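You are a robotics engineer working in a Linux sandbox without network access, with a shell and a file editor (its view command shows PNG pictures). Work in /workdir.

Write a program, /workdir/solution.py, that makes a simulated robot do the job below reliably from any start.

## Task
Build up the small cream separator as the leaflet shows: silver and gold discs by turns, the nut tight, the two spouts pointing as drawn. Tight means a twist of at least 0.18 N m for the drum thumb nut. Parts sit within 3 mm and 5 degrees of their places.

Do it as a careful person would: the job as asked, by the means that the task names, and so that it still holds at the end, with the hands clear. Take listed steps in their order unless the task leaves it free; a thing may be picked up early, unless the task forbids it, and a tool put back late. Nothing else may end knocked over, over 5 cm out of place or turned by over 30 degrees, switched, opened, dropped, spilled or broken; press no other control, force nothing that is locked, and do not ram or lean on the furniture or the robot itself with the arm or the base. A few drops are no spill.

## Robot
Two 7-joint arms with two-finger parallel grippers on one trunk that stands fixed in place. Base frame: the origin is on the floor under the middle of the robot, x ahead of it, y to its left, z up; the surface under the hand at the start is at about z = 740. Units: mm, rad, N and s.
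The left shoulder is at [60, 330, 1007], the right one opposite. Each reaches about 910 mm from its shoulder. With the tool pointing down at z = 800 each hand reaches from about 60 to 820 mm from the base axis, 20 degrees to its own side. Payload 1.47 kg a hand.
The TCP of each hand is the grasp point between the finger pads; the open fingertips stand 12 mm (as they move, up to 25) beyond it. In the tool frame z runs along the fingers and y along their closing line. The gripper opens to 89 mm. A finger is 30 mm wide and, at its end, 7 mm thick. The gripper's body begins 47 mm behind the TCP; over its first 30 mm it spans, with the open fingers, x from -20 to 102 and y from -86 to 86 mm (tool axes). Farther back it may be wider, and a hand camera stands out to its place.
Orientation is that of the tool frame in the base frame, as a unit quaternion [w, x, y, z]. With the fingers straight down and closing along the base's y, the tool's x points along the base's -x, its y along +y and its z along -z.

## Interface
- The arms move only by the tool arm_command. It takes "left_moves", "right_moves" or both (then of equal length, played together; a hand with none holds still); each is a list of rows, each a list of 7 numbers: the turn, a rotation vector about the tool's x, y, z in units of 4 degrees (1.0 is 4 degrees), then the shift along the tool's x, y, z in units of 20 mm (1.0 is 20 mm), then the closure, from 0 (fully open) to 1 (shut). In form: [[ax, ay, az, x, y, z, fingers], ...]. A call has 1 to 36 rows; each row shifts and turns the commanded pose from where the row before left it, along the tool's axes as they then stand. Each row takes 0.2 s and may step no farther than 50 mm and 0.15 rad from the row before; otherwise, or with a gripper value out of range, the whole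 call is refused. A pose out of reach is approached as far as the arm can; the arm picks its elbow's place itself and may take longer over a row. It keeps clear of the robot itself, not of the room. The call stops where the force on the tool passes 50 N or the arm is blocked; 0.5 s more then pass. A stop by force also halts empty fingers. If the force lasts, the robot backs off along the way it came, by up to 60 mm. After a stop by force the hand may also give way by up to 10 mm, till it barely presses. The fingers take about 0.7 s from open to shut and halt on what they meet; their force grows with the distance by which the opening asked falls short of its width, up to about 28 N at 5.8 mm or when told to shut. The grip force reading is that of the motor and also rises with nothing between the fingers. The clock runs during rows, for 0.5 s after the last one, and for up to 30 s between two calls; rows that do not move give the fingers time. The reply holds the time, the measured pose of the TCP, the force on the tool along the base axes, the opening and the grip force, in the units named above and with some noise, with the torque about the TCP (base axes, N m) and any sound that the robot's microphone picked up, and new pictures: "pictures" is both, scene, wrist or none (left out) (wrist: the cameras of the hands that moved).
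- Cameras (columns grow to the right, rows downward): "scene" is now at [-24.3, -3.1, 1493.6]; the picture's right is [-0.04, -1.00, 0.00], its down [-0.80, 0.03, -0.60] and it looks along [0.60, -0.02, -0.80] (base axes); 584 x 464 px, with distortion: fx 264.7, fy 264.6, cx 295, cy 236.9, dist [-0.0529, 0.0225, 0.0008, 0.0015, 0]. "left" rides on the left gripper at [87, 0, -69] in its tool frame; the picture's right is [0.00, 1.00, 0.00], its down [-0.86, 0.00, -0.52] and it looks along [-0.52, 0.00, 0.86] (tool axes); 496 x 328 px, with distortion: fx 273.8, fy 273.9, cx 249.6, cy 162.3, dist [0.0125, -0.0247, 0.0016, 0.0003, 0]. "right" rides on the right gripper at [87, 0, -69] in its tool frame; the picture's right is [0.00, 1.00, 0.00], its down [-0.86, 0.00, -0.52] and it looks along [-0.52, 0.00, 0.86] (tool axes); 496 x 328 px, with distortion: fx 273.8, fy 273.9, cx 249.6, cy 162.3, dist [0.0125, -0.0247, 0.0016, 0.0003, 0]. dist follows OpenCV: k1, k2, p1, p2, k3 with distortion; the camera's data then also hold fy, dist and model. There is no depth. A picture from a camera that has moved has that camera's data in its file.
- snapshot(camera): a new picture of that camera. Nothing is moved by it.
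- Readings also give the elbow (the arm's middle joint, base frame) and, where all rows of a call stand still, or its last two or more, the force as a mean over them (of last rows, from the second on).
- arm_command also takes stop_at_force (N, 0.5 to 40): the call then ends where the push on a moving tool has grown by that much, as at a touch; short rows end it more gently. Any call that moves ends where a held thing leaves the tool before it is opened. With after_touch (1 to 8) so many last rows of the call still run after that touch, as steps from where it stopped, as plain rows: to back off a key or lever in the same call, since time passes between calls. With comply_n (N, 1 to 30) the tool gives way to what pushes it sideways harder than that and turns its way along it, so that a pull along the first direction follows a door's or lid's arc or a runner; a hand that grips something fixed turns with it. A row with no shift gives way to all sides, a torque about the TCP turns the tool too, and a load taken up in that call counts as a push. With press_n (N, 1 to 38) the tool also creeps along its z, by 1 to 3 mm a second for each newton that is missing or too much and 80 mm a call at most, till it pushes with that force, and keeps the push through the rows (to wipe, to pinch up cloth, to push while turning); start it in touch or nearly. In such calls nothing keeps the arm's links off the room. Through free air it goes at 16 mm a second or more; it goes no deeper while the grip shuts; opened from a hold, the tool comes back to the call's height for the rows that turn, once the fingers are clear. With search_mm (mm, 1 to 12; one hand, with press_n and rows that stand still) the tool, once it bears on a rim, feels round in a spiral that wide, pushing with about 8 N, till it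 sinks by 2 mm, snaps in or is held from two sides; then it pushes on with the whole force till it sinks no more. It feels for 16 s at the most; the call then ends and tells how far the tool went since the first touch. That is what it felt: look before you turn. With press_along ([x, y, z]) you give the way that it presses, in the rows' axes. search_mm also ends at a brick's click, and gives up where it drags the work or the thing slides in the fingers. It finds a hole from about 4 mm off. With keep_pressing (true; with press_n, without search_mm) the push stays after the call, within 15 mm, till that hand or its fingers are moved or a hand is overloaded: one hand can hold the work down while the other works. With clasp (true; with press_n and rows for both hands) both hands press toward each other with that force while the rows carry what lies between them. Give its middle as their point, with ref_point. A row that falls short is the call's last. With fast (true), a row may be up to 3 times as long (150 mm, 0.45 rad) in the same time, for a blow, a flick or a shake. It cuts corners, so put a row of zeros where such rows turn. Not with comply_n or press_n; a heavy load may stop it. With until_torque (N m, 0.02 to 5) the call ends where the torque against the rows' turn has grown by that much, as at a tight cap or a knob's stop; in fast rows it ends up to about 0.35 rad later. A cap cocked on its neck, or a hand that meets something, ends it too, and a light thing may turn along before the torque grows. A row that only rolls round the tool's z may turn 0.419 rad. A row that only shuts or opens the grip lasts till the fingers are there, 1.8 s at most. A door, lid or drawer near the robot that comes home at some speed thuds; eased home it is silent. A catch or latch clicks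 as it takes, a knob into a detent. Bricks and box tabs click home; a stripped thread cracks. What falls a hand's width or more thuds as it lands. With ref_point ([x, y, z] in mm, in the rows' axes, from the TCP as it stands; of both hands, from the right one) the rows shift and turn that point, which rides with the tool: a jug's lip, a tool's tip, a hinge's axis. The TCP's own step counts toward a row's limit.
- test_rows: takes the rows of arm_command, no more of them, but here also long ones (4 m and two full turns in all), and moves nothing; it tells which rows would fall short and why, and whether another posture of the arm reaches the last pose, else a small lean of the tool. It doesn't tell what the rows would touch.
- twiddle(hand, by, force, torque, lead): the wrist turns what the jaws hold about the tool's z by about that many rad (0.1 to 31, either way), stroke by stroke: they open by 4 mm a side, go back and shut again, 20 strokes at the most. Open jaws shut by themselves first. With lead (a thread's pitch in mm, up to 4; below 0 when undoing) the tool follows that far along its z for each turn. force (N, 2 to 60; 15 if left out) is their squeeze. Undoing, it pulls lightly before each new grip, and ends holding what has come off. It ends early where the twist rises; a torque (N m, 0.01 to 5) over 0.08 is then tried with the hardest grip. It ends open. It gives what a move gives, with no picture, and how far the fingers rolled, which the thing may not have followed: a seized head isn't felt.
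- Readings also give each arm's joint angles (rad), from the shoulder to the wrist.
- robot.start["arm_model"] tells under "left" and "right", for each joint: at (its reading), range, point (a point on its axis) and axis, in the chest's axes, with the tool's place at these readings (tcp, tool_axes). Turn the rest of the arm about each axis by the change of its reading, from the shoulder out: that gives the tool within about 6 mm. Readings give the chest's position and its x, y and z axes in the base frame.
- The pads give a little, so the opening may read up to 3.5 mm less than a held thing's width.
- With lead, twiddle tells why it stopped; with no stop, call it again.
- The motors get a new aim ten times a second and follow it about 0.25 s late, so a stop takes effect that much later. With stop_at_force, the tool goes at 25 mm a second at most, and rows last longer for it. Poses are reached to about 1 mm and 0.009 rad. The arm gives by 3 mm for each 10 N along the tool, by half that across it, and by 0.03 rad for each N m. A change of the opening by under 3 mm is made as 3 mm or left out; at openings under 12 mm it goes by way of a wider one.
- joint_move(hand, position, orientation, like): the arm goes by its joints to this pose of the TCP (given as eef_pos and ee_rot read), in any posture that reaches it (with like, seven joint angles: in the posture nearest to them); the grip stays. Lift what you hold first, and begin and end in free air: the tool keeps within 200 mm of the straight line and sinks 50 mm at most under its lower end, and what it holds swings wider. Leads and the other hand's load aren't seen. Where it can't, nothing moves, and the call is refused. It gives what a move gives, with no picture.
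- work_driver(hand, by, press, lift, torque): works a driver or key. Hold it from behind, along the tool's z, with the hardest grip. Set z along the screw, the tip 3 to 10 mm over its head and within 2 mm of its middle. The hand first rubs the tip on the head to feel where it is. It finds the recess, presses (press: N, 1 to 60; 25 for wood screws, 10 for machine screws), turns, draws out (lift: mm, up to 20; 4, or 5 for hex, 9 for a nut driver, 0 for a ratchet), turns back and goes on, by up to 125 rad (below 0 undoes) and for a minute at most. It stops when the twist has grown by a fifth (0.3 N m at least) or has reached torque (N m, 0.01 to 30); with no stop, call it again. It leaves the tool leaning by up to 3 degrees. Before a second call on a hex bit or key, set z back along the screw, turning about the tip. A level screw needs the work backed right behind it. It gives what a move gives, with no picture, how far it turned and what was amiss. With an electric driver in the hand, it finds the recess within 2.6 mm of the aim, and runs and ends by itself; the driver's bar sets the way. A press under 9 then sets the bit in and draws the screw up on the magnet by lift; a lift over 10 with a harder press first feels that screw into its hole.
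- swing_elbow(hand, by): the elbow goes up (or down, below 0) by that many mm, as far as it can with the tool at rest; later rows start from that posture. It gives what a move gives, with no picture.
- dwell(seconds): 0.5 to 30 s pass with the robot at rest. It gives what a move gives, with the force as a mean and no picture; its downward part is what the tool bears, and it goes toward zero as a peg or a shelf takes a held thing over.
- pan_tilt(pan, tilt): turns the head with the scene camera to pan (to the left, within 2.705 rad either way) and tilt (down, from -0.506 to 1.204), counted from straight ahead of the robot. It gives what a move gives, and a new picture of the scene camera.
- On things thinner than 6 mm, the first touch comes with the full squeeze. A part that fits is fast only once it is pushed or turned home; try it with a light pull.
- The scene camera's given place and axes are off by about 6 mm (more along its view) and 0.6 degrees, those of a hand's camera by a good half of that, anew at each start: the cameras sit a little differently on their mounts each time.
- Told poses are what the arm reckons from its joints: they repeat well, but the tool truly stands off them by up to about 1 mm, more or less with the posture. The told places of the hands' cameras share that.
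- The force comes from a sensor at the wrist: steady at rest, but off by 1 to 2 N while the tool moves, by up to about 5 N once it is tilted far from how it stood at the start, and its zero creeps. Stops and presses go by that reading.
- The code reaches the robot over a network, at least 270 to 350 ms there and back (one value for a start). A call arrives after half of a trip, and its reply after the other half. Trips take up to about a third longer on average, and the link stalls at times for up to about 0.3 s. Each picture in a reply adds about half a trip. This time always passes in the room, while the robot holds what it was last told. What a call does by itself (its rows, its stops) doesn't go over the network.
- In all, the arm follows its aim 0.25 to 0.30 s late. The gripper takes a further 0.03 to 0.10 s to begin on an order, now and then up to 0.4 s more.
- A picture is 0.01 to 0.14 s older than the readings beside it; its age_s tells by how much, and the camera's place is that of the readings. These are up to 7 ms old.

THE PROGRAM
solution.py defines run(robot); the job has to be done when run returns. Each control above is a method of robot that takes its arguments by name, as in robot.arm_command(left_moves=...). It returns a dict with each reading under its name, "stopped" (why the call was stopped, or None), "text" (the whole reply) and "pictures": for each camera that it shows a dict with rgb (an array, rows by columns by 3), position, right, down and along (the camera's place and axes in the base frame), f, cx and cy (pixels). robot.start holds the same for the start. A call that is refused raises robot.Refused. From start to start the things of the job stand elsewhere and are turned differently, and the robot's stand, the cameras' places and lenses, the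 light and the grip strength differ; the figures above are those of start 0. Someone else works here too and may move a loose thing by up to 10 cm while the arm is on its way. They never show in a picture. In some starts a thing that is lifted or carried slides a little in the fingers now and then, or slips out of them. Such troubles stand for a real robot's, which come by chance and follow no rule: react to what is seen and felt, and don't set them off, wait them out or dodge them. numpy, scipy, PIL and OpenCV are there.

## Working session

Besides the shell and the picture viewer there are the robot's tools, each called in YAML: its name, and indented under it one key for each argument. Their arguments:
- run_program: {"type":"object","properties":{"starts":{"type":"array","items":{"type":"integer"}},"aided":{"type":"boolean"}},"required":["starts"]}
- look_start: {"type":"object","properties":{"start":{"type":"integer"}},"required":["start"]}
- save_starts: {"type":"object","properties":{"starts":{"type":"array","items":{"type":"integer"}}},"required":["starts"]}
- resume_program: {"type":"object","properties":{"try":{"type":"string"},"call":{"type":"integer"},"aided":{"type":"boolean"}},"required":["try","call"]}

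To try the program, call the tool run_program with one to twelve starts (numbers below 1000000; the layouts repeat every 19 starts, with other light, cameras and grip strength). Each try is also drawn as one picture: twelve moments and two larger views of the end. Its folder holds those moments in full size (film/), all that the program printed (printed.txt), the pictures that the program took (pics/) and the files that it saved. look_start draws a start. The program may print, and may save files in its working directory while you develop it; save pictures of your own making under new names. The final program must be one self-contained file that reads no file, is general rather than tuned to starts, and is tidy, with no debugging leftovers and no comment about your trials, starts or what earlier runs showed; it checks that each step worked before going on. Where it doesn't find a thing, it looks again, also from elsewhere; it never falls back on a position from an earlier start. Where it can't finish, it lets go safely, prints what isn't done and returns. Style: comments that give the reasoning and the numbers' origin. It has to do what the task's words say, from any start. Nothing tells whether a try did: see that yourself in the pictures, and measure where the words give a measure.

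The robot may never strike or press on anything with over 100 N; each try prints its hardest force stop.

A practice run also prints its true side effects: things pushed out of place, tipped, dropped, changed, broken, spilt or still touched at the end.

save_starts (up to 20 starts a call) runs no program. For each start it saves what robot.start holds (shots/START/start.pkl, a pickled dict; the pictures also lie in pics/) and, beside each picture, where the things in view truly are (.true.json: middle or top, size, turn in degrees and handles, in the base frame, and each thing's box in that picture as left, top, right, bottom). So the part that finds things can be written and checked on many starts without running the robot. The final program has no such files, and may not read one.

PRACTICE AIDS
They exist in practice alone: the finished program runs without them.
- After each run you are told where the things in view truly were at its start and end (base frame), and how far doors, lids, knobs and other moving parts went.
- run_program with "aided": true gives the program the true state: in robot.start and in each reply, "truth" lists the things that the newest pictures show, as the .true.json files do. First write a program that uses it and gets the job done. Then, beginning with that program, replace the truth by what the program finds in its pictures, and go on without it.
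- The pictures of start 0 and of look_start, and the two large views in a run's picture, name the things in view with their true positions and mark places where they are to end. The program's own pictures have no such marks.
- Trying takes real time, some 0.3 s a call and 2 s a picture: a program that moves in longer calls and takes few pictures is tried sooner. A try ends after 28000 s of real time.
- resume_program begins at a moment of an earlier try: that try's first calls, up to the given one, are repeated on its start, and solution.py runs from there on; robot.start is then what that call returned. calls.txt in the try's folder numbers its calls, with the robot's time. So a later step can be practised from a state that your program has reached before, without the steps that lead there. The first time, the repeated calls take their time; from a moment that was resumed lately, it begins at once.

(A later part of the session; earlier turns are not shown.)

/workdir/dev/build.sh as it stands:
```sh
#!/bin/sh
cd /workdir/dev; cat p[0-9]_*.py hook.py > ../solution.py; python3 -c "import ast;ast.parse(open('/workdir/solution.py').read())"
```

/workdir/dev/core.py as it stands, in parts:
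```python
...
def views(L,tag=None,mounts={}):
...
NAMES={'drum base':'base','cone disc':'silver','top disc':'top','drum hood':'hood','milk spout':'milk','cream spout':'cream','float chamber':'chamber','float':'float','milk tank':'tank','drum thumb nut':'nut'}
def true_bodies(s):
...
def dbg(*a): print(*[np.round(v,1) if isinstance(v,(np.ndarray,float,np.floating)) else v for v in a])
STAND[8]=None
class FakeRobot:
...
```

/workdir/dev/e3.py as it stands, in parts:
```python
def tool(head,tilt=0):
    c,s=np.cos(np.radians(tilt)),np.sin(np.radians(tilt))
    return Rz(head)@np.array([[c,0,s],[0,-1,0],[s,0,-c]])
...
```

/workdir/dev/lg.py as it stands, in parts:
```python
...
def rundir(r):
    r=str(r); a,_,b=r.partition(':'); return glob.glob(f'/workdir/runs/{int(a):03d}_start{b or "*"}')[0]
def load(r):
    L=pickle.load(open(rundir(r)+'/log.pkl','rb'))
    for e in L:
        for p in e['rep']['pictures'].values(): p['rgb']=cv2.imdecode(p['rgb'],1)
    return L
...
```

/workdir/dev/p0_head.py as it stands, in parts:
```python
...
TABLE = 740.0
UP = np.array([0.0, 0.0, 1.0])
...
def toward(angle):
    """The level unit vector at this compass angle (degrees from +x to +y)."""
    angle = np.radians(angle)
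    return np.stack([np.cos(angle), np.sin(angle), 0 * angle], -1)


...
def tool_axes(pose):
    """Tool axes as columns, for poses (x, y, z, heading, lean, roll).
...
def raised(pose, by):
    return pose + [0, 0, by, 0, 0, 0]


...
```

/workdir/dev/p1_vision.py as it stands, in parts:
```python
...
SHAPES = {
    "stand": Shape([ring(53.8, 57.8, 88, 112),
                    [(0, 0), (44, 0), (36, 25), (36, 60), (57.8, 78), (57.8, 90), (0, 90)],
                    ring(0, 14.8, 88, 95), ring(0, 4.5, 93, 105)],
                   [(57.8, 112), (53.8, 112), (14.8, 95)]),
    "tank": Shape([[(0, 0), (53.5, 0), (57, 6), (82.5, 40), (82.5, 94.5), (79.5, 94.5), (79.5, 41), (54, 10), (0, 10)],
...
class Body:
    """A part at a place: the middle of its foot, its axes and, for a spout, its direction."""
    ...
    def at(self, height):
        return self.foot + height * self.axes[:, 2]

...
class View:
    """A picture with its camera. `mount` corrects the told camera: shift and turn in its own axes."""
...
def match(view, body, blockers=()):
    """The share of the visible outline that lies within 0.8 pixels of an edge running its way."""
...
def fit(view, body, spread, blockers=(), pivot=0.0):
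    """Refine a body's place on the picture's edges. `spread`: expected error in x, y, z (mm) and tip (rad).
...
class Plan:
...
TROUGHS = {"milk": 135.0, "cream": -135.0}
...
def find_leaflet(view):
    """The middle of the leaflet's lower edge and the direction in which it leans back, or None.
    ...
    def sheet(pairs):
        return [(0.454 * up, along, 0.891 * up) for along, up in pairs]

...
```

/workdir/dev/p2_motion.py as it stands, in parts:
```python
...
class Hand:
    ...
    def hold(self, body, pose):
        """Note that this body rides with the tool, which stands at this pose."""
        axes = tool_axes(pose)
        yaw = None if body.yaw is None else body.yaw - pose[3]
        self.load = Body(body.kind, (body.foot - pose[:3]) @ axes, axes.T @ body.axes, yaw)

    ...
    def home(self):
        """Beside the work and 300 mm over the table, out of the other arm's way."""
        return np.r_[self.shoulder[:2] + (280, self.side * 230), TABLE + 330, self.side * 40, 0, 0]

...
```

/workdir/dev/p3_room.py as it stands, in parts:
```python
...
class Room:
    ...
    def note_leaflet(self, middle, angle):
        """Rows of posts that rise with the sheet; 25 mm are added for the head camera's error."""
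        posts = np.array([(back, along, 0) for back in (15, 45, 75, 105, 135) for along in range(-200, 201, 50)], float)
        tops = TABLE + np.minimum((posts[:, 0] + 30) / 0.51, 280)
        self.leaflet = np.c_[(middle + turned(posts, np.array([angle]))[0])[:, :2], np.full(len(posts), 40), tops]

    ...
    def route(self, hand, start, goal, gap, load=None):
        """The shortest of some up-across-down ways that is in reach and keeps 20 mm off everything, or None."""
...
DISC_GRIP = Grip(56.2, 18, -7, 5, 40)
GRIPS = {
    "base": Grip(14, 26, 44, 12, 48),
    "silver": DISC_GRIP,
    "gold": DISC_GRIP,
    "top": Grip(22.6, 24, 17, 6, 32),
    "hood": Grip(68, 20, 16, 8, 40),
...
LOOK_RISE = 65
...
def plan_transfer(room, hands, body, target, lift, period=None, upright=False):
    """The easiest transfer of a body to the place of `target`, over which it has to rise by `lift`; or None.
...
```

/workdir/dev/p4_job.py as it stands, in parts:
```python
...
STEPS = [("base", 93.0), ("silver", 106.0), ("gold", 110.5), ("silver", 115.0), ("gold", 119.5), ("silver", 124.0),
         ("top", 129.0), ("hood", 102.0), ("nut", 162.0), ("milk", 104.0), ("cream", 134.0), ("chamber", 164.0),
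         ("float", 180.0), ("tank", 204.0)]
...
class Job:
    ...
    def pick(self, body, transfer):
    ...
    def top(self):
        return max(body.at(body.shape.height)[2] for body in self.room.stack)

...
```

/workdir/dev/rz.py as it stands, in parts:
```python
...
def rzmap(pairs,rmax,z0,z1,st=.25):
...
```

```bash
cd /workdir/dev; sed -i 's/^STAND\[8\]=None/STAND[8]=(600,-100)/' core.py; cat > dry.py <<'E'
from core import *
import sys,time
def setup(s):
    job=Job(FakeRobot(s)); room=job.room
    B=true_bodies(s); room.stack=[B[-1]]; room.loose=B[:-1]
    discs=[b for b in room.loose if b.kind=='silver']
    for b in discs[1::2]: b.kind='gold'
    room.note_leaflet(*find_leaflet(View(job.link.robot.start['pictures']['scene'])))
    room.pegs=[b.foot for b in room.loose if b.foot[2]>750]; room.surveyed=True
    for h in job.hands: h.aim=h.home()
    return job
if __name__=='__main__':
  for s in map(int,sys.argv[1:]):
    job=setup(s); room=job.room; out=[]; t0=time.time()
    for kind,seat in STEPS:
        grip=GRIPS[kind]; body=next(b for b in room.loose if b.kind==kind)
        target=job.target(None,kind,seat); lift=max(job.top()+22-target.foot[2],30)
        period=90 if kind=='base' else 360 if kind in TROUGHS else None
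        stop=max(TABLE+120-target.foot[2],6) if grip is DISC_GRIP else 0
        t=plan_transfer(room,job.hands,body,Body(kind,target.at(stop),yaw=target.yaw),lift-stop,period,kind=='nut')
        room.loose.remove(body)
        if t is None: out.append(kind+':NONE')
        else:
            h=t.hand; room.loose.append(body)
            r1=room.route(h,h.home(),raised(t.pick,LOOK_RISE),grip.opening)
            h.hold(body,t.pick); room.loose.remove(body)
            r2=room.route(h,raised(t.pick,30),raised(t.place,lift-stop),grip.width,h.load); h.load=None
            out.append(f"{kind[:3]}:{h.name[0]}{t.pick[4]:.0f}/{t.cost:.0f}"+('' if r1 else '!R1')+('' if r2 else '!R2'))
        room.stack.append(target)
    print(s,' '.join(out),f'{time.time()-t0:.0f}s',flush=True)
E
(python3 dry.py 0 1 2 3 4 5 6 7 8 9 > /tmp/d1.txt &  python3 dry.py 10 11 12 13 14 15 16 17 18 > /tmp/d2.txt; wait); cat /tmp/d1.txt /tmp/d2.txt; ./build.sh
```

```text
0 bas:l0/-56 sil:l0/-50 gol:l0/-49 sil:l0/-43 gol:l0/-50 sil:l0/-49 top:l0/-57 hoo:r0/-56 nut:l0/-57 mil:r0/-44 cre:r0/-54 cha:r0/-56 flo:r0/-56 tan:l16/-44 21s
1 bas:r0/-55 sil:l0/-46 gol:r8/-38 sil:r8/-46 gol:l0/-46 sil:r0/-41 top:l0/-53 hoo:r0/-57 nut:r0/-56 mil:r0/-54 cre:r0/-49 cha:r0/-56 flo:r0/-54 tan:l8/-48 27s
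2 bas:r0/-56 sil:r0/-44 gol:r8/-42 sil:r8/-49 gol:r0/-47 sil:r8/-44 top:r16/-38 hoo:r16/-48 nut:r0/-48 mil:r0/-53 cre:r0/-53 cha:r0/-56 flo:r0/-57 tan:l24/-34 25s
3 bas:r0/-55 sil:r16/-35 gol:r16/-36 sil:r8/-48 gol:r8/-47 sil:r8/-43 top:l16/-37 hoo:r0/-57 nut:r0/-57 mil:r0/-51 cre:r0/-53 cha:r0/-56 flo:r16/-47 tan:l46/-17 22s
4 bas:l8/-44 sil:r0/-47 gol:r8/-45 sil:r0/-50 gol:r8/-51 sil:r0/-47 top:r0/-51 hoo:r0/-42 nut:NONE mil:r0/-43 cre:r0/-41 cha:r0/-56 flo:r0/-53 tan:l16/-37 26s
5 bas:r0/-56 sil:r0/-45 gol:r8/-43 sil:r8/-51 gol:r8/-49 sil:r8/-45 top:r16/-39 hoo:r0/-56 nut:NONE mil:r0/-42 cre:r0/-50 cha:r0/-56 flo:r0/-57 tan:l24/-34 23s
6 bas:r0/-53 sil:r0/-44 gol:r8/-41 sil:r8/-49 gol:r0/-47 sil:r8/-45 top:r8/-42 hoo:r8/-43 nut:r0/-56 mil:r0/-57 cre:r0/-51 cha:r0/-56 flo:r0/-57 tan:l16/-37 24s
7 bas:r0/-52 sil:l8/-41 gol:l8/-43 sil:r8/-44 gol:l8/-42 sil:l8/-42 top:l8/-45 hoo:r0/-54 nut:r0/-53 mil:r0/-45 cre:r0/-52 cha:r0/-56 flo:r0/-57 tan:r24/-39 27s
8 bas:r16/-46 sil:r0/-46 gol:r8/-43 sil:r8/-49 gol:r0/-49 sil:r8/-46 top:r0/-46 hoo:r0/-50 nut:r0/-56 mil:r0/-41 cre:r0/-54 cha:r0/-56 flo:r0/-53 tan:l16/-38 22s
9 bas:r0/-55 sil:r16/-34 gol:r16/-35 sil:r8/-47 gol:r8/-47 sil:r8/-42 top:l16/-37 hoo:r0/-55 nut:r0/-56 mil:r0/-53 cre:r0/-50 cha:r0/-56 flo:r8/-49 tan:l24/-33 22s
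10 bas:r0/-54 sil:l0/-46 gol:l0/-42 sil:r8/-47 gol:l0/-46 sil:l0/-46 top:l0/-53 hoo:r0/-54 nut:r0/-47 mil:r0/-54 cre:r0/-48 cha:r0/-56 flo:r8/-53 tan:l8/-46 25s
11 bas:r0/-53 sil:r0/-37 gold:NONE sil:r8/-44 gol:l0/-48 sil:r0/-39 top:l16/-33 hoo:l0/-55 nut:r0/-54 mil:r0/-40 cre:r0/-42 cha:r0/-54 flo:r0/-56 tan:l0/-55 22s
12 bas:r0/-53 sil:l0/-46 gol:r8/-36 sil:r8/-47 gol:l0/-46 sil:r0/-41 top:l0/-50 hoo:r0/-57 nut:l0/-52 mil:r0/-53 cre:r0/-52 cha:r0/-56 float:NONE tan:l16/-43 24s
13 bas:r0/-55 sil:l0/-46 gol:r0/-38 sil:r8/-47 gol:r8/-47 sil:r8/-43 top:l0/-53 hoo:r0/-53 nut:r0/-52 mil:r0/-53 cre:r0/-44 cha:r0/-56 flo:r0/-57 tan:l16/-43 26s
14 bas:r0/-54 sil:r8/-39 gol:r8/-39 sil:r8/-49 gol:r8/-47 sil:r8/-43 top:r24/-32 hoo:r0/-53 nut:r0/-57 mil:r0/-44 cre:r0/-51 cha:r0/-56 flo:r0/-57 tan:l32/-28 24s
15 bas:l0/-57 sil:l0/-50 gol:l0/-47 sil:l0/-50 gol:l0/-50 sil:l0/-47 top:l0/-57 hoo:l0/-56 nut:r0/-45 mil:r0/-43 cre:r0/-50 cha:r0/-56 flo:r16/-44 tan:l0/-56 27s
16 bas:l0/-55 sil:l0/-50 gol:l0/-43 sil:l0/-45 gol:l0/-50 sil:r8/-34 top:l0/-57 hoo:r0/-57 nut:NONE mil:r0/-53 cre:r0/-53 cha:r0/-56 flo:r0/-57 tan:l0/-56 22s
17 bas:r0/-56 sil:l0/-48 gol:l0/-47 sil:l0/-48 gol:l0/-48 sil:l0/-48 top:l0/-55 hoo:r0/-57 nut:r0/-52 mil:r0/-44 cre:r0/-50 cha:r0/-56 flo:r0/-57 tan:l8/-50 25s
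18 bas:r0/-56 sil:l8/-41 gol:l8/-42 sil:r8/-47 gol:r0/-46 sil:r0/-42 top:l8/-45 hoo:r0/-54 nut:r0/-54 mil:r0/-54 cre:r0/-43 cha:r0/-56 flo:r0/-57 tan:l24/-39 23s
```

run_program:
  starts: [1,2,3,6,7,9]
  aided: true

```text
start 1: the program ran to its end; ended at 276 s after 79 calls; force stops 0; side effects: none; picture: runs/010_start1/film.png
truly, at the start (base frame, mm): drum base middle [636.0, -55.0, 779.0], turned 158.0 degrees; cone disc middle [413.0, 195.0, 771.0], turned -96.0 degrees; cone disc middle [335.0, 292.0, 771.0], turned -96.0 degrees; cone disc middle [316.0, 117.0, 771.0], turned -96.0 degrees; cone disc middle [403.0, 107.0, 771.0], turned -96.0 degrees; cone disc middle [325.0, 204.0, 771.0], turned -96.0 degrees; top disc middle [422.0, 282.0, 775.0], turned -96.0 degrees; drum hood middle [362.0, -87.0, 770.0], turned -31.0 degrees; milk spout middle [354.0, -312.0, 759.0], turned 140.0 degrees; cream spout middle [572.0, -277.0, 759.0], turned 118.0 degrees; float chamber middle [372.0, -524.0, 762.0], turned -131.0 degrees; float middle [615.0, -474.0, 752.0], turned -20.0 degrees; milk tank middle [659.0, 218.0, 794.0], turned -96.0 degrees; drum thumb nut middle [537.0, 39.0, 746.0], turned -44.0 degrees; separator stand crank middle [602.0, -100.0, 781.0], turned to 0.0 degrees (shut 0.0, open 360.0); peg board middle [369.0, 199.0, 760.0], turned -96.0 degrees
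truly, at the end (base frame, mm): drum base middle [501.0, -100.0, 874.0], turned -179.0 degrees; cone disc middle [500.0, -99.0, 864.0], turned -119.0 degrees; cone disc middle [335.0, 292.0, 771.0], turned -96.0 degrees; cone disc middle [316.0, 117.0, 771.0], turned -96.0 degrees; cone disc middle [500.0, -100.0, 859.0], turned -108.0 degrees; cone disc middle [500.0, -100.0, 854.0], turned -136.0 degrees; drum hood middle [362.0, -87.0, 770.0], turned -31.0 degrees; milk spout middle [354.0, -312.0, 759.0], turned 140.0 degrees; cream spout middle [572.0, -277.0, 759.0], turned 118.0 degrees; float chamber middle [372.0, -524.0, 762.0], turned -131.0 degrees; float middle [615.0, -474.0, 752.0], turned -20.0 degrees; milk tank middle [659.0, 218.0, 794.0], turned -96.0 degrees; drum thumb nut middle [537.0, 39.0, 746.0], turned -44.0 degrees; separator stand crank middle [602.0, -100.0, 781.0], turned to -0.0 degrees (shut 0.0, open 360.0); peg board middle [369.0, 199.0, 760.0], turned -96.0 degrees; separator leaflet middle [791.0, -429.0, 873.0], turned -92.0 degrees
truly, parts that move: separator stand crank turns from 0 (shut) to 360 (open) degrees: 0 at the start, 0 to 0 on the way, -0 at the end
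e 1228, in run
    job.install(kind, seat)
    ~~~~~~~~~~~^^^^^^^^^^^^
  File "solution.py", line 1183, in install
    body = next(body for body in self.room.loose if body.kind == kind)
StopIteration

calls 79 cpu 36.6

start 2: the program ran to its end; ended at 620 s after 213 calls; force stops 0; side effects: none; picture: runs/010_start2/film.png
truly, at the start (base frame, mm): drum base middle [429.0, -51.0, 779.0], turned -92.0 degrees; cone disc middle [526.0, 154.0, 771.0], turned -90.0 degrees; cone disc middle [438.0, 241.0, 771.0], turned -90.0 degrees; cone disc middle [438.0, 65.0, 771.0], turned -90.0 degrees; cone disc middle [526.0, 66.0, 771.0], turned -90.0 degrees; cone disc middle [438.0, 153.0, 771.0], turned -90.0 degrees; top disc middle [526.0, 242.0, 775.0], turned -90.0 degrees; drum hood middle [724.0, -17.0, 770.0], turned 121.0 degrees; milk spout middle [447.0, -206.0, 759.0], turned 80.0 degrees; cream spout middle [711.0, -259.0, 759.0], turned -93.0 degrees; float chamber middle [489.0, -602.0, 762.0], turned 23.0 degrees; float middle [671.0, -399.0, 752.0], turned -160.0 degrees; milk tank middle [806.0, 225.0, 794.0], turned -150.0 degrees; drum thumb nut middle [641.0, 65.0, 746.0], turned 158.0 degrees; separator stand crank middle [702.0, -150.0, 781.0], turned to 0.0 degrees (shut 0.0, open 360.0); peg board middle [482.0, 153.0, 760.0], turned -90.0 degrees
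truly, at the end (base frame, mm): milk spout middle [577.0, -128.0, 863.0], turned 136.0 degrees; cream spout middle [577.0, -172.0, 893.0], turned -138.0 degrees; float chamber middle [601.0, -150.0, 926.0], turned 63.0 degrees; milk tank middle [600.0, -151.0, 995.0], turned 176.0 degrees; drum thumb nut middle [638.0, 69.0, 746.0], turned 163.0 degrees
truly, parts that move: separator stand crank turns from 0 (shut) to 360 (open) degrees: 0 at the start, 0 to 0 on the way, 0 at the end
calls 213 cpu 63.8

start 3: the program ran to its end; ended at 753 s after 219 calls; force stops 0; side effects: none; picture: runs/010_start3/film.png
truly, at the start (base frame, mm): drum base middle [524.0, -147.0, 779.0], turned -25.0 degrees; cone disc middle [581.0, 196.0, 771.0], turned -87.0 degrees; cone disc middle [488.0, 279.0, 771.0], turned -87.0 degrees; cone disc middle [497.0, 103.0, 771.0], turned -87.0 degrees; cone disc middle [585.0, 108.0, 771.0], turned -87.0 degrees; cone disc middle [493.0, 191.0, 771.0], turned -87.0 degrees; top disc middle [576.0, 283.0, 775.0], turned -87.0 degrees; drum hood middle [486.0, -253.0, 770.0], turned 71.0 degrees; milk spout middle [511.0, -396.0, 759.0], turned -180.0 degrees; cream spout middle [730.0, -329.0, 759.0], turned -160.0 degrees; float chamber middle [489.0, -544.0, 762.0], turned 171.0 degrees; float middle [784.0, -461.0, 752.0], turned -84.0 degrees; milk tank middle [908.0, 171.0, 794.0], turned 68.0 degrees; drum thumb nut middle [546.0, -26.0, 746.0], turned -127.0 degrees; peg board middle [537.0, 193.0, 760.0], turned -87.0 degrees
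truly, at the end (base frame, mm): milk spout middle [629.0, -76.0, 863.0], turned 134.0 degrees; cream spout middle [627.0, -123.0, 893.0], turned -135.0 degrees; float chamber middle [650.0, -100.0, 926.0], turned -151.0 degrees; milk tank middle [650.0, -99.0, 995.0], turned 73.0 degrees
truly, parts that move: separator stand crank turns from 0 (shut) to 360 (open) degrees: 0 at the start, 0 to 0 on the way, 0 at the end
calls 219 cpu 62.3

start 6: the program ran to its end; ended at 135 s after 27 calls; force stops 0; side effects: none; picture: runs/010_start6/film.png
truly, at the start (base frame, mm): drum base middle [415.0, -104.0, 779.0], turned 53.0 degrees; cone disc middle [478.0, 151.0, 771.0], turned -88.0 degrees; cone disc middle [387.0, 236.0, 771.0], turned -88.0 degrees; cone disc middle [393.0, 60.0, 771.0], turned -88.0 degrees; cone disc middle [481.0, 63.0, 771.0], turned -88.0 degrees; cone disc middle [390.0, 148.0, 771.0], turned -88.0 degrees; top disc middle [475.0, 239.0, 775.0], turned -88.0 degrees; drum hood middle [662.0, -196.0, 770.0], turned 165.0 degrees; milk spout middle [406.0, -332.0, 759.0], turned 116.0 degrees; cream spout middle [624.0, -361.0, 759.0], turned 143.0 degrees; float chamber middle [535.0, -673.0, 762.0], turned 8.0 degrees; float middle [629.0, -553.0, 752.0], turned -118.0 degrees; milk tank middle [751.0, 137.0, 794.0], turned -84.0 degrees; drum thumb nut middle [542.0, -35.0, 746.0], turned 168.0 degrees; peg board middle [434.0, 149.0, 760.0], turned -88.0 degrees
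truly, at the end (base frame, mm): drum base middle [349.0, -156.0, 779.0], turned 54.0 degrees; cone disc middle [478.0, 151.0, 771.0], turned -88.0 degrees; cone disc middle [387.0, 236.0, 771.0], turned -88.0 degrees; cone disc middle [393.0, 60.0, 771.0], turned -88.0 degrees; cone disc middle [481.0, 63.0, 771.0], turned -88.0 degrees; cone disc middle [390.0, 148.0, 771.0], turned -88.0 degrees; top disc middle [475.0, 239.0, 775.0], turned -88.0 degrees; milk spout middle [406.0, -332.0, 759.0], turned 116.0 degrees; cream spout middle [624.0, -361.0, 759.0], turned 143.0 degrees; float chamber middle [535.0, -673.0, 762.0], turned 8.0 degrees; float middle [629.0, -553.0, 752.0], turned -118.0 degrees; milk tank middle [751.0, 137.0, 794.0], turned -84.0 degrees; drum thumb nut middle [542.0, -35.0, 746.0], turned 168.0 degrees; peg board middle [434.0, 149.0, 760.0], turned -88.0 degrees
truly, parts that move: separator stand crank turns from 0 (shut) to 360 (open) degrees: 0 at the start, 0 to 0 on the way, 0 at the end
.pick(body, transfer)
    ~~~~~~~~~^^^^^^^^^^^^^^^^
  File "solution.py", line 1121, in pick
    raise Trouble(f"the {body.kind} is not where it was")
<run_path>.Trouble: the base is not where it was

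calls 27 cpu 27.7

start 7: the program ran to its end; ended at 762 s after 216 calls; force stops 0; side effects: none; picture: runs/010_start7/film.png
truly, at the start (base frame, mm): drum base middle [455.0, 27.0, 779.0], turned -25.0 degrees; cone disc middle [596.0, 250.0, 771.0], turned -98.0 degrees; cone disc middle [521.0, 350.0, 771.0], turned -98.0 degrees; cone disc middle [497.0, 175.0, 771.0], turned -98.0 degrees; cone disc middle [584.0, 163.0, 771.0], turned -98.0 degrees; cone disc middle [509.0, 262.0, 771.0], turned -98.0 degrees; top disc middle [608.0, 338.0, 775.0], turned -98.0 degrees; drum hood middle [474.0, -125.0, 770.0], turned -48.0 degrees; milk spout middle [511.0, -291.0, 759.0], turned -104.0 degrees; cream spout middle [714.0, -236.0, 759.0], turned -94.0 degrees; float chamber middle [459.0, -501.0, 762.0], turned 144.0 degrees; float middle [619.0, -446.0, 752.0], turned -145.0 degrees; milk tank middle [778.0, -13.0, 794.0], turned 27.0 degrees; drum thumb nut middle [576.0, 1.0, 746.0], turned 107.0 degrees; peg board middle [553.0, 256.0, 760.0], turned -98.0 degrees; separator stand crank middle [702.0, -100.0, 781.0], turned to 0.0 degrees (shut 0.0, open 360.0)
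truly, at the end (base frame, mm): drum base middle [600.0, -100.0, 874.0], turned -8.0 degrees; cone disc middle [600.0, -101.0, 868.0], turned -91.0 degrees; cone disc middle [600.0, -99.0, 853.0], turned -116.0 degrees; cone disc middle [600.0, -101.0, 858.0], turned -122.0 degrees; cone disc middle [601.0, -100.0, 863.0], turned -86.0 degrees; top disc middle [601.0, -100.0, 883.0], turned -143.0 degrees; drum hood middle [599.0, -100.0, 873.0], turned -90.0 degrees; milk spout middle [576.0, -78.0, 863.0], turned 136.0 degrees; cream spout middle [576.0, -124.0, 893.0], turned -137.0 degrees; float chamber middle [601.0, -100.0, 926.0], turned -179.0 degrees; milk tank middle [600.0, -100.0, 995.0], turned 26.0 degrees; drum thumb nut middle [600.0, -100.0, 910.0], turned -89.0 degrees
truly, parts that move: separator stand crank turns from 0 (shut) to 360 (open) degrees: 0 at the start, 0 to 0 on the way, 0 at the end
calls 216 cpu 64.1

start 9: the program ran to its end; ended at 404 s after 126 calls; force stops 0; side effects: none; picture: runs/010_start9/film.png
truly, at the start (base frame, mm): drum base middle [485.0, 8.0, 779.0], turned -147.0 degrees; cone disc middle [572.0, 209.0, 771.0], turned -85.0 degrees; cone disc middle [477.0, 289.0, 771.0], turned -85.0 degrees; cone disc middle [492.0, 114.0, 771.0], turned -85.0 degrees; cone disc middle [580.0, 121.0, 771.0], turned -85.0 degrees; cone disc middle [485.0, 201.0, 771.0], turned -85.0 degrees; top disc middle [565.0, 296.0, 775.0], turned -85.0 degrees; drum hood middle [512.0, -120.0, 770.0], turned 153.0 degrees; milk spout middle [531.0, -309.0, 759.0], turned 165.0 degrees; cream spout middle [753.0, -320.0, 759.0], turned 131.0 degrees; float chamber middle [611.0, -558.0, 762.0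], turned 67.0 degrees; float middle [758.0, -508.0, 752.0], turned -11.0 degrees; milk tank middle [730.0, 226.0, 794.0], turned 89.0 degrees; drum thumb nut middle [565.0, -9.0, 746.0], turned 171.0 degrees; peg board middle [529.0, 205.0, 760.0], turned -85.0 degrees
truly, at the end (base frame, mm): drum base middle [650.0, -100.0, 874.0], turned 179.0 degrees; cone disc middle [649.0, -100.0, 854.0], turned -111.0 degrees; cone disc middle [651.0, -100.0, 858.0], turned -121.0 degrees; cone disc middle [649.0, -100.0, 863.0], turned -112.0 degrees; cone disc middle [650.0, -101.0, 868.0], turned -107.0 degrees; cone disc middle [651.0, -101.0, 873.0], turned -125.0 degrees; top disc middle [650.0, -101.0, 883.0], turned -78.0 degrees; drum hood middle [466.0, -43.0, 770.0], turned 121.0 degrees; milk spout middle [531.0, -309.0, 759.0], turned 165.0 degrees; cream spout middle [753.0, -320.0, 759.0], turned 131.0 degrees; float chamber middle [611.0, -558.0, 762.0], turned 67.0 degrees; float middle [758.0, -508.0, 752.0], turned -11.0 degrees; milk tank middle [730.0, 226.0, 794.0], turned 89.0 degrees; drum thumb nut middle [565.0, -9.0, 746.0], turned 171.0 degrees; separator stand crank middle [752.0, -100.0, 781.0], turned to 0.0 degrees (shut 0.0, open 360.0); peg board middle [529.0, 205.0, 760.0], turned -85.0 degrees
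truly, parts that move: separator stand crank turns from 0 (shut) to 360 (open) degrees: 0 at the start, 0 to 0 on the way, 0 at the end
   ~~~~~~~~~~~^^^^^^^^^^^^^^^^^^
  File "solution.py", line 1008, in travel
    raise Trouble(f"the {hand.name} hand was stopped on its way")
<run_path>.Trouble: the right hand was stopped on its way

calls 126 cpu 46.7
```

```bash
cd /workdir/runs; for s in 1 2 3 6 7 9; do echo "== $s"; grep -E "TEXT|SHORT|stock|cal |crank" 010_start$s/dbg.txt | grep -v "push on the tool grew\|Stopped: the push" | cut -c1-420; done; echo; grep -A14 "===== nut" 010_start2/dbg.txt | cut -c1-250; tail -n 22 010_start9/dbg.txt | head -8| cut -c1-250
```

```text
== 1
[10] cal right 6 [ 1.8  -2.98  3.66] [-0.08  0.1  -0.11] [500.3  -99.6  739.71] 0.93
[22] cal left 6 [1.08 1.5  3.55] [-0.08  0.08 -0.  ] [499.22 -99.89 740.53] 0.93
[24] crank 0.0
[24] stock tank[659 218 740]0.88 milk[ 379 -333  740]0.95 cream[ 586 -305  740]1.00 chamber[ 372 -524  740]0.97 hood[362 -86 740]0.99 base[636 -57 740]0.91 top[422 282 762]0.96 silver[325 204 762]1.00 silver[413 195 762]0.99 silver[315 116 762]0.99 gold[403 107 762]1.00 float[ 614 -474  740]1.00 nut[537  39 740]1.00 missing ['gold']
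[31]   TEXT snapshot ['taken']
[44]   TEXT snapshot ['taken']
[58]   TEXT snapshot ['taken']
[71]   TEXT snapshot ['taken']
== 2
[10] cal right 6 [-1.13  3.22 -4.91] [-0.33 -0.15 -0.08] [ 598.94 -149.33  739.88] 0.89
[22] cal left 6 [-1.34  0.54 -1.84] [-0.34  0.12  0.06] [ 599.52 -150.19  739.74] 0.88
[24] crank -0.5
[24] stock tank[805 225 740]0.85 milk[ 441 -238  740]0.92 cream[ 711 -226  740]0.98 chamber[ 487 -601  740]0.96 hood[723 -16 740]0.98 base[427 -52 740]0.89 top[525 242 762]0.98 silver[524 154 762]0.99 silver[437 153 762]0.97 silver[436  65 762]0.95 gold[524  65 762]0.98 gold[437 241 762]0.96 float[ 670 -398  740]0.98 nut[639  66 740]1.00 missing []
[31]   TEXT snapshot ['taken']
[44]   TEXT snapshot ['taken']
[57]   TEXT snapshot ['taken']
[70]   TEXT snapshot ['taken']
[83]   TEXT snapshot ['taken']
[96]   TEXT snapshot ['taken']
[109]   TEXT snapshot ['taken']
[122]   TEXT snapshot ['taken']
[135]   TEXT snapshot ['taken']
[136]   TEXT arm_command ['stopped in row 5 (right hand): the held thing left the tool; the commanded pose is now the measured one']
[141]   TEXT twiddle ['stopped: the jaws are shut, and hold nothing']
[142]   TEXT snapshot ['taken']
[150]   TEXT snapshot ['taken']
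[163]   TEXT snapshot ['taken']
[176]   TEXT snapshot ['taken']
[189]   TEXT snapshot ['taken']
[203]   TEXT snapshot ['taken']
== 3
[10] cal right 6 [-1.85  0.28  1.98] [-0.3   0.43  0.3 ] [ 649.98 -101.39  739.19] 0.93
[22] cal left 6 [-0.12  3.04 -4.19] [-0.11  0.09 -0.  ] [650.94 -99.32 739.58] 0.93
[24] crank 0.5
[24] stock tank[909 173 740]0.90 milk[ 546 -395  740]0.98 cream[ 760 -317  740]0.99 chamber[ 488 -544  740]1.00 hood[ 486 -253  740]1.00 base[ 522 -147  740]0.85 top[576 285 762]1.00 silver[498 101 762]1.00 silver[494 192 762]0.97 silver[580 193 762]0.93 gold[585 105 762]1.00 gold[489 280 762]1.00 float[ 785 -460  740]0.94 nut[546 -28 740]1.00 missing []
[31]   TEXT snapshot ['taken']
[44]   TEXT snapshot ['taken']
[57]   TEXT snapshot ['taken']
[70]   TEXT snapshot ['taken']
[84]   TEXT snapshot ['taken']
[98]   TEXT snapshot ['taken']
[112]   TEXT snapshot ['taken']
[126]   TEXT snapshot ['taken']
[139]   TEXT snapshot ['taken']
[146]   TEXT snapshot ['taken']
[147]   TEXT twiddle ['stopped: the twist at the wrist rose to the torque asked for']
[148]   TEXT snapshot ['taken']
[156]   TEXT snapshot ['taken']
[169]   TEXT snapshot ['taken']
[182]   TEXT snapshot ['taken']
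[195]   TEXT snapshot ['taken']
[209]   TEXT snapshot ['taken']
== 6
[10] cal right 6 [-1.96 -2.02 -0.13] [-0.41 -0.15  0.41] [ 550.33 -150.07  739.35] 0.98
[22] cal left 6 [-0.03  0.42  8.86] [-0.28 -0.24 -0.26] [ 549.64 -149.47  740.22] 0.94
[24] crank 0.0
[24] stock tank[754 138 740]0.90 milk[ 420 -360  740]0.99 cream[ 651 -381  740]1.00 chamber[ 533 -668  740]0.99 hood[ 665 -193  740]1.00 base[ 415 -104  740]0.97 top[475 239 762]1.00 silver[395  64 762]1.00 silver[390 148 762]1.00 silver[478 151 762]0.98 gold[481  63 762]1.00 gold[387 236 762]0.98 float[ 628 -553  740]1.00 nut[542 -33 740]1.00 missing []
== 7
[10] cal right 6 [1.59 2.12 2.63] [-0.23  0.09  0.05] [ 600.58 -100.8   739.02] 0.91
[22] cal left 6 [-0.55 -0.3  -1.36] [-0.2   0.1   0.07] [600.02 -99.77 740.19] 0.91
[24] crank 0.0
[24] stock tank[779 -14 740]0.88 milk[ 520 -261  740]0.95 cream[ 716 -204  740]0.99 chamber[ 460 -502  740]0.98 hood[ 474 -124  740]1.00 base[456  27 740]0.90 top[607 338 762]0.99 silver[499 174 762]0.97 silver[509 263 762]0.94 silver[596 251 762]0.94 gold[583 164 762]1.00 gold[521 350 762]0.93 float[ 619 -448  740]1.00 nut[577   1 740]1.00 missing []
[31]   TEXT snapshot ['taken']
[44]   TEXT snapshot ['taken']
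[58]   TEXT snapshot ['taken']
[71]   TEXT snapshot ['taken']
[84]   TEXT snapshot ['taken']
[97]   TEXT snapshot ['taken']
[110]   TEXT snapshot ['taken']
[124]   TEXT snapshot ['taken']
[137]   TEXT snapshot ['taken']
[144]   TEXT snapshot ['taken']
[146]   TEXT snapshot ['taken']
[154]   TEXT snapshot ['taken']
[167]   TEXT snapshot ['taken']
[180]   TEXT snapshot ['taken']
[193]   TEXT snapshot ['taken']
[206]   TEXT snapshot ['taken']
== 9
[10] cal right 6 [-0.8   2.51  3.1 ] [-0.53 -0.16 -0.1 ] [ 649.62 -100.65  739.3 ] 0.86
[22] cal left 6 [2.96 0.13 6.09] [0.1  0.1  0.07] [ 650.99 -100.32  740.15] 0.87
[24] crank -0.5
[24] stock tank[731 225 740]0.80 milk[ 561 -319  740]0.74 cream[ 772 -346  740]0.92 chamber[ 610 -557  740]0.90 hood[ 511 -121  740]0.89 base[486   7 740]0.89 top[564 296 762]0.85 silver[573 208 762]0.98 silver[492 113 762]0.93 silver[485 201 762]0.91 gold[477 289 762]0.94 gold[579 120 762]0.92 float[ 755 -507  740]0.92 nut[563 -11 740]0.94 missing []
[31]   TEXT snapshot ['taken']
[44]   TEXT snapshot ['taken']
[57]   TEXT snapshot ['taken']
[70]   TEXT snapshot ['taken']
[83]   TEXT snapshot ['taken']
[96]   TEXT snapshot ['taken']
[110]   TEXT snapshot ['taken']
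[124]   TEXT snapshot ['taken']
[126]   TEXT arm_command ['stopped in row 4 (right hand): the held thing left the tool; the commanded pose is now the measured one']

[130] ===== nut right [638.51  65.74 766.6   34.37   0.     0.  ] [ 599.52 -150.19  928.45   18.43    0.      0.  ] -48.55
[131] look nut [0.9  0.36 0.01] 1.0 1.0 free [0.09 0.05 0.23]
[133] down [ 0.02  0.12 -0.  ] 1.0 free [0.07 0.05 0.08]
[135]   TEXT snapshot ['taken']
[135] gap 26.8 28.2 [0.5 0.3 0.3]
[136]   TEXT arm_command ['stopped in row 5 (right hand): the held thing left the tool; the commanded pose is now the measured one']
[136] held [0. 0. 0.] tip [-0. -0.] 0.0 0.0 [0.5 0.2 0.1]
[137] held [0. 0. 0.] tip [ 0.05 -0.21] 0.0 0.0 [ 0.5 -0.1  0.2]
[140] placed False [0.16 0.18 9.41] [0.4 0.1 0.2] 0.0
[141]   TEXT twiddle ['stopped: the jaws are shut, and hold nothing']
[141] the jaws are shut, and hold nothing 0.0 [ 599.1  -149.5   937.5    18.64   -0.24   -0.08]
[142]   TEXT snapshot ['taken']
[145] check nut [ 2.08  1.06 -2.35] z 159.53 tip 0.05 0.52 ref [-0.06  0.    0.25] False
[145] ===== milk right [ 444.7  -292.68  787.43    3.49    0.      0.  ] [ 646.18 -177.96  891.     59.24    0.      0.  ] -52.64
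[146] look milk [-0.88  0.3  -0.33] 0.92 1.0 free [-0.41  0.19 -0.67]
[122] down [ 1.2   1.34 -0.03] 0.59 free [ 0.52  0.58 -0.24]
[124]   TEXT snapshot ['taken']
[124] gap 67.6 26.7 [ 0.5 -0.1 -0.1]
[125] held [-0.67 -0.92 -0.87] tip [0.04 0.47] 0.33 67.6 [ 0.2 -0.1 -1.3]
[126]   TEXT arm_command ['stopped in row 4 (right hand): the held thing left the tool; the commanded pose is now the measured one']
[126] Traceback (most recent call last):
  File "solution.py", line 1259, in run
    _run(Spy(robot))
```

```bash
cd /workdir/dev; grep -A12 "===== nut" ../runs/010_start7/dbg.txt | cut -c1-250;  grep -A12 "===== nut" ../runs/010_start3/dbg.txt | cut -c1-250; grep -A3 "===== hood" ../runs/010_start9/dbg.txt | cut -c1-250; python3 lg.py 10:9 120-126 1 3; python3 - <<'E'
import sys; sys.path.insert(0,'/workdir/dev')
from core import *
L=load('10:9'); print(L[120]['rep'].keys()); print(L[120]['rep']['truth'][:2])
E
```

```text
[132] ===== nut right [576.98   0.84 766.71  72.63   0.     0.  ] [600.02 -99.77 928.9   23.11   0.     0.  ] -53.28
[133] look nut [ 0.14  0.41 -0.  ] 1.0 1.0 free [-0.01  0.03  0.12]
[135] down [ 0.44  0.95 -0.05] 0.84 free [-0.12 -0.42 -0.43]
[137]   TEXT snapshot ['taken']
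[137] gap 26.9 24.2 [-0.5 -1.4  6.2]
[138] held [ 0.01 -3.48 -4.56] tip [1.25 1.1 ] 0.88 26.9 [-0.3 -0.1 -0.1]
[139] held [ 1.33 -0.22  1.12] tip [0.3  0.35] 0.96 26.9 [-0.2  0.1  0. ]
[142] placed False [-0.01  0.43  9.27] [-0.3  0.2  0.9] 26.9
[143] None 18.33 [ 598.3  -101.6   940.5  -127.26   -1.24    1.64]
[144]   TEXT snapshot ['taken']
[145] None 15.88 [ 596.9  -100.4   938.1  -137.43   -1.2     0.71]
[146]   TEXT snapshot ['taken']
[149] check nut [-1.82 -0.79 -1.54] z 159.47 tip 0.38 0.9 ref [ 0.21 -0.03 -0.38] False
[134] ===== nut right [545.9  -27.66 766.69  31.87   0.     0.  ] [650.94 -99.32 928.28  21.31   0.     0.  ] -57.26
[135] look nut [0.04 1.1  0.01] 1.0 1.0 free [0.09 0.1  0.41]
[137] down [ 0.29 -0.08  0.02] 0.98 free [0.2  0.15 0.34]
[139]   TEXT snapshot ['taken']
[139] gap 26.9 23.6 [ 0.5 -0.2  0.7]
[140] held [-0.7  -0.91 -0.86] tip [0.96 0.42] 1.0 26.5 [ 0.2  0.1 -0.4]
[141] held [-1.68 -0.57 -2.08] tip [0.58 0.42] 0.96 26.5 [ 0.4 -0.2 -0.3]
[144] placed False [0.47 0.36 9.33] [0.2 0.  0.7] 26.5
[145] None 18.33 [ 647.1  -101.1   936.2  -129.67   -1.33    2.02]
[146]   TEXT snapshot ['taken']
[147]   TEXT twiddle ['stopped: the twist at the wrist rose to the torque asked for']
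[147] the twist at the wrist rose to the torque asked for 12.22 [ 646.9  -100.    936.3   -63.62    1.21    1.96]
[148]   TEXT snapshot ['taken']
[118] ===== hood right [ 510.68 -120.95  775.65   44.87    0.      0.  ] [ 650.99 -100.32  877.59   21.23    0.      0.  ] -55.43
[120] look hood [ 1.28  1.08 -0.22] 0.95 0.99 free [-0.23 -0.28 -0.12]
[122] down [ 1.2   1.34 -0.03] 0.59 free [ 0.52  0.58 -0.24]
[124]   TEXT snapshot ['taken']
dict_keys(['stopped', 'text', 'time_s', 'left_eef_pos', 'left_ee_rot', 'left_wrist_force', 'left_torque', 'left_finger_gap', 'left_finger_force', 'left_joint angles', 'left_elbow', 'right_eef_pos', 'right_ee_rot', 'right_wrist_force', 'right_torque', 'right_finger_gap', 'right_finger_force', 'right_joint angles', 'right_elbow', "right joints allow a turn about the tool's z of", 'chest position', 'chest axes', 'head pan, tilt', 'truth', 'pictures'])
[{'name': 'drum base', 'centre': [650.0, -100.0, 874.0], 'size': [68.0, 68.0, 78.0], 'yaw': 179.0, 'tilt': 0, 'foot_top_z': [835.0, 914.0]}, {'name': 'cone disc', 'centre': [649.0, -100.0, 854.0], 'size': [56.0, 56.0, 17.0], 'yaw': -111.0, 'tilt': 0, 'foot_top_z': [845.0, 862.0]}]
```

View /workdir/tmp/a.png

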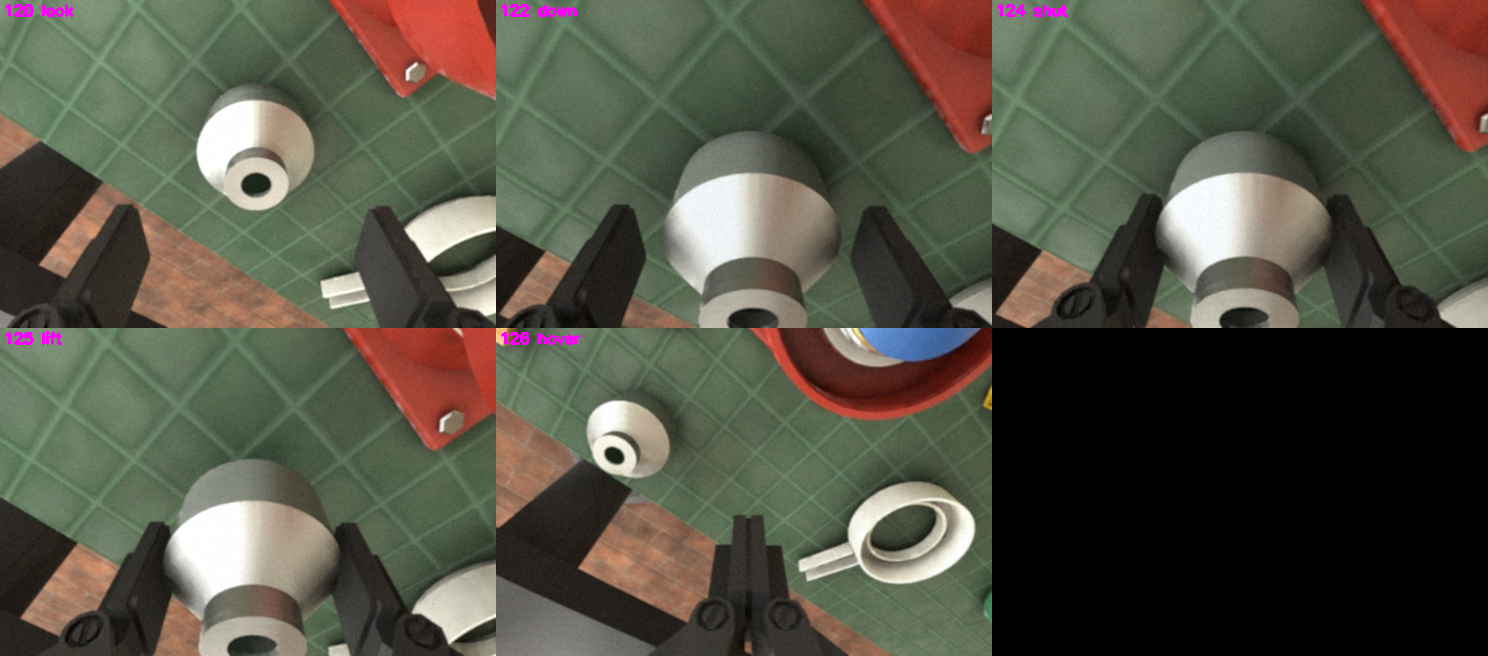

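```bash
cd /workdir/dev; cat > rz2.py <<'E'
from rz import *
import re
def mounts_of(run):
    M={}
    for l in open(rundir(run)+'/dbg.txt'):
        m=re.match(r'\[\d+\] cal (\w+) \d+ \[(.*?)\] \[(.*?)\] \[(.*?)\]',l)
        if m: M[m[1]]=np.r_[np.array(m[2].split(),float),np.radians(np.array(m[3].split(),float))]
    return M
def steps_of(run):
    return [(int(m[1]),m[2]) for l in open(rundir(run)+'/dbg.txt') for m in [re.match(r'\[(\d+)\] ===== (\w+)',l)] if m]
def kind_at(steps,n): return [k for a,k in steps if a<n][-1]
INV={v:k for k,v in NAMES.items()}; INV['gold']='cone disc'
def true_body(L,v,kind,near):
    T=[t for t in L[v.n-1]['rep']['truth'] if t['name']==INV[kind]]
    if not T: return None
    t=min(T,key=lambda t:np.linalg.norm(np.array(t['centre'])-near))
    f=np.r_[t['centre'][:2],t['foot_top_z'][0]]
    if kind in TROUGHS: f=f-33*toward(t['yaw'])
    return Body(kind,f,yaw=t['yaw'])
RUNS=[f'10:{s}' for s in (1,2,3,7,9)]
if __name__=='__main__':
    D={}
    for run in RUNS:
        L=load(run); M=mounts_of(run); S=steps_of(run)
        for tag in('look','down'):
            for v in views(L,tag,M):
                k=kind_at(S,v.n); b=true_body(L,v,k,v.tool[:3]+tool_axes(v.tool)[:,2]*20-(65*UP if tag=='look' else 0))
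                if b is None: continue
                D.setdefault(k,[]).append((v,fit(v,b,[1,1,.01,1e-4,1e-4])))
    ims=[]
    for k,p in D.items():
        print(k,len(p),np.unique([round(b.foot[2]) for _,b in p]),SHAPES[k].circles.tolist()); h=SHAPES[k].height; ims.append(rzmap(p[:90],SHAPES[k].radius+4,-3 if h<80 else h-45,h+6))
    sheet(ims,'/workdir/tmp/a.png',3,list(D))
    for run in RUNS[1:4]:
        L=load(run); seen={}
        for e in L:
            for t in e['rep'].get('truth',[]): 
                if t['foot_top_z'][0]>800 and t['name']!='cone disc': seen[t['name']]=(t['foot_top_z'],t['size'],t['yaw'],t['tilt'])
        print(run,seen)
E
python3 rz2.py
```

```text
base 10 [740] [[34.0, 7.0], [24.1, 7.3], [13.2, 19.0], [5.4, 78.2]]
[(5.0, 77.5, 0.79), (33.75, 7.0, 0.76), (24.0, 7.5, 0.68), (13.0, 21.0, 0.64), (7.25, 22.0, 0.58), (6.25, 68.5, 0.54), (4.0, 65.0, 0.5)]
silver 28 [762] [[28.1, 1.4], [13.1, 16.6], [7.7, 16.6]]
[(7.5, 16.5, 0.76), (5.25, 17.5, 0.72), (13.0, 16.5, 0.6), (28.0, 1.5, 0.57)]
gold 18 [762] [[28.1, 1.4], [13.1, 16.6], [7.7, 16.6]]
[(7.5, 16.5, 0.76), (5.25, 17.5, 0.73), (28.0, 1.5, 0.55), (13.0, 16.5, 0.54)]
top 8 [762] [[28.7, 1.2], [11.3, 26.8], [7.7, 26.8]]
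[(7.5, 27.0, 0.76), (28.25, 1.5, 0.61), (4.75, 19.0, 0.57), (11.25, 26.5, 0.57), (9.75, 22.0, 0.49), (13.0, 17.5, 0.48)]
hood 8 [740] [[34.0, 31.5], [16.0, 60.0], [7.5, 60.0]]
[(7.5, 59.5, 0.62), (33.75, 31.5, 0.58), (16.0, 59.5, 0.54), (15.75, 49.0, 0.49)]
nut 6 [740] [[13.3, 12.9], [6.3, 12.9]]
[(6.0, 13.0, 0.67), (13.0, 13.0, 0.65), (10.25, 6.0, 0.43), (2.0, 5.5, 0.42), (13.25, 1.0, 0.41)]
milk 6 [740] [[56.8, 38.1], [53.7, 38.1], [40.800000000000004, 20.0], [37.7, 20.0]]
[(40.5, 20.0, 0.67), (37.25, 20.0, 0.66), (37.0, 8.5, 0.61), (56.5, 38.0, 0.6), (53.0, 38.0, 0.52), (56.5, 8.5, 0.49), (55.25, 3.5, 0.42), (41.5, 4.0, 0.41)]
cream 6 [736 740] [[56.8, 38.1], [53.7, 38.1], [34.8, 20.0], [31.7, 20.0]]
[(31.75, 20.0, 0.52), (33.75, 18.0, 0.48), (34.5, 20.0, 0.48), (32.25, 7.0, 0.42), (30.5, 9.5, 0.42), (35.25, 15.5, 0.42), (56.25, 36.5, 0.41), (53.5, 38.0, 0.41), (34.25, 2.5, 0.38), (57.0, 8.0, 0.38)]
chamber 6 [740] [[56.8, 44.8], [53.7, 44.8], [30.9, 27.0], [27.8, 27.0], [4.3, 19.0]]
[(4.75, 19.0, 0.75), (30.75, 27.0, 0.59), (27.75, 27.0, 0.56), (27.0, 18.0, 0.5), (30.0, 23.0, 0.48), (53.25, 45.0, 0.46)]
float 6 [740] [[24.9, 10.0], [6.9, 23.8]]
[(24.5, 10.0, 0.53), (6.5, 24.0, 0.48), (7.0, 12.5, 0.39), (4.25, 4.5, 0.32)]
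tank 6 [740] [[82.5, 94.5], [79.5, 94.5], [11.8, 107.0]]
[(12.0, 103.5, 0.59), (11.75, 107.0, 0.58), (82.0, 94.5, 0.5), (84.5, 86.5, 0.42), (79.0, 95.5, 0.4), (85.75, 80.0, 0.38), (80.5, 88.5, 0.37), (78.0, 100.5, 0.37), (78.5, 92.0, 0.36), (76.5, 103.0, 0.36)]Traceback (most recent call last):
  File "/workdir/dev/rz2.py", line 38, in <module>
    if t['foot_top_z'][0]>800 and t['name']!='cone disc': seen[t['name']]=(t['foot_top_z'],t['size'],t['yaw'],t['tilt'])
       ~^^^^^^^^^^^^^^
KeyError: 'foot_top_z'
```

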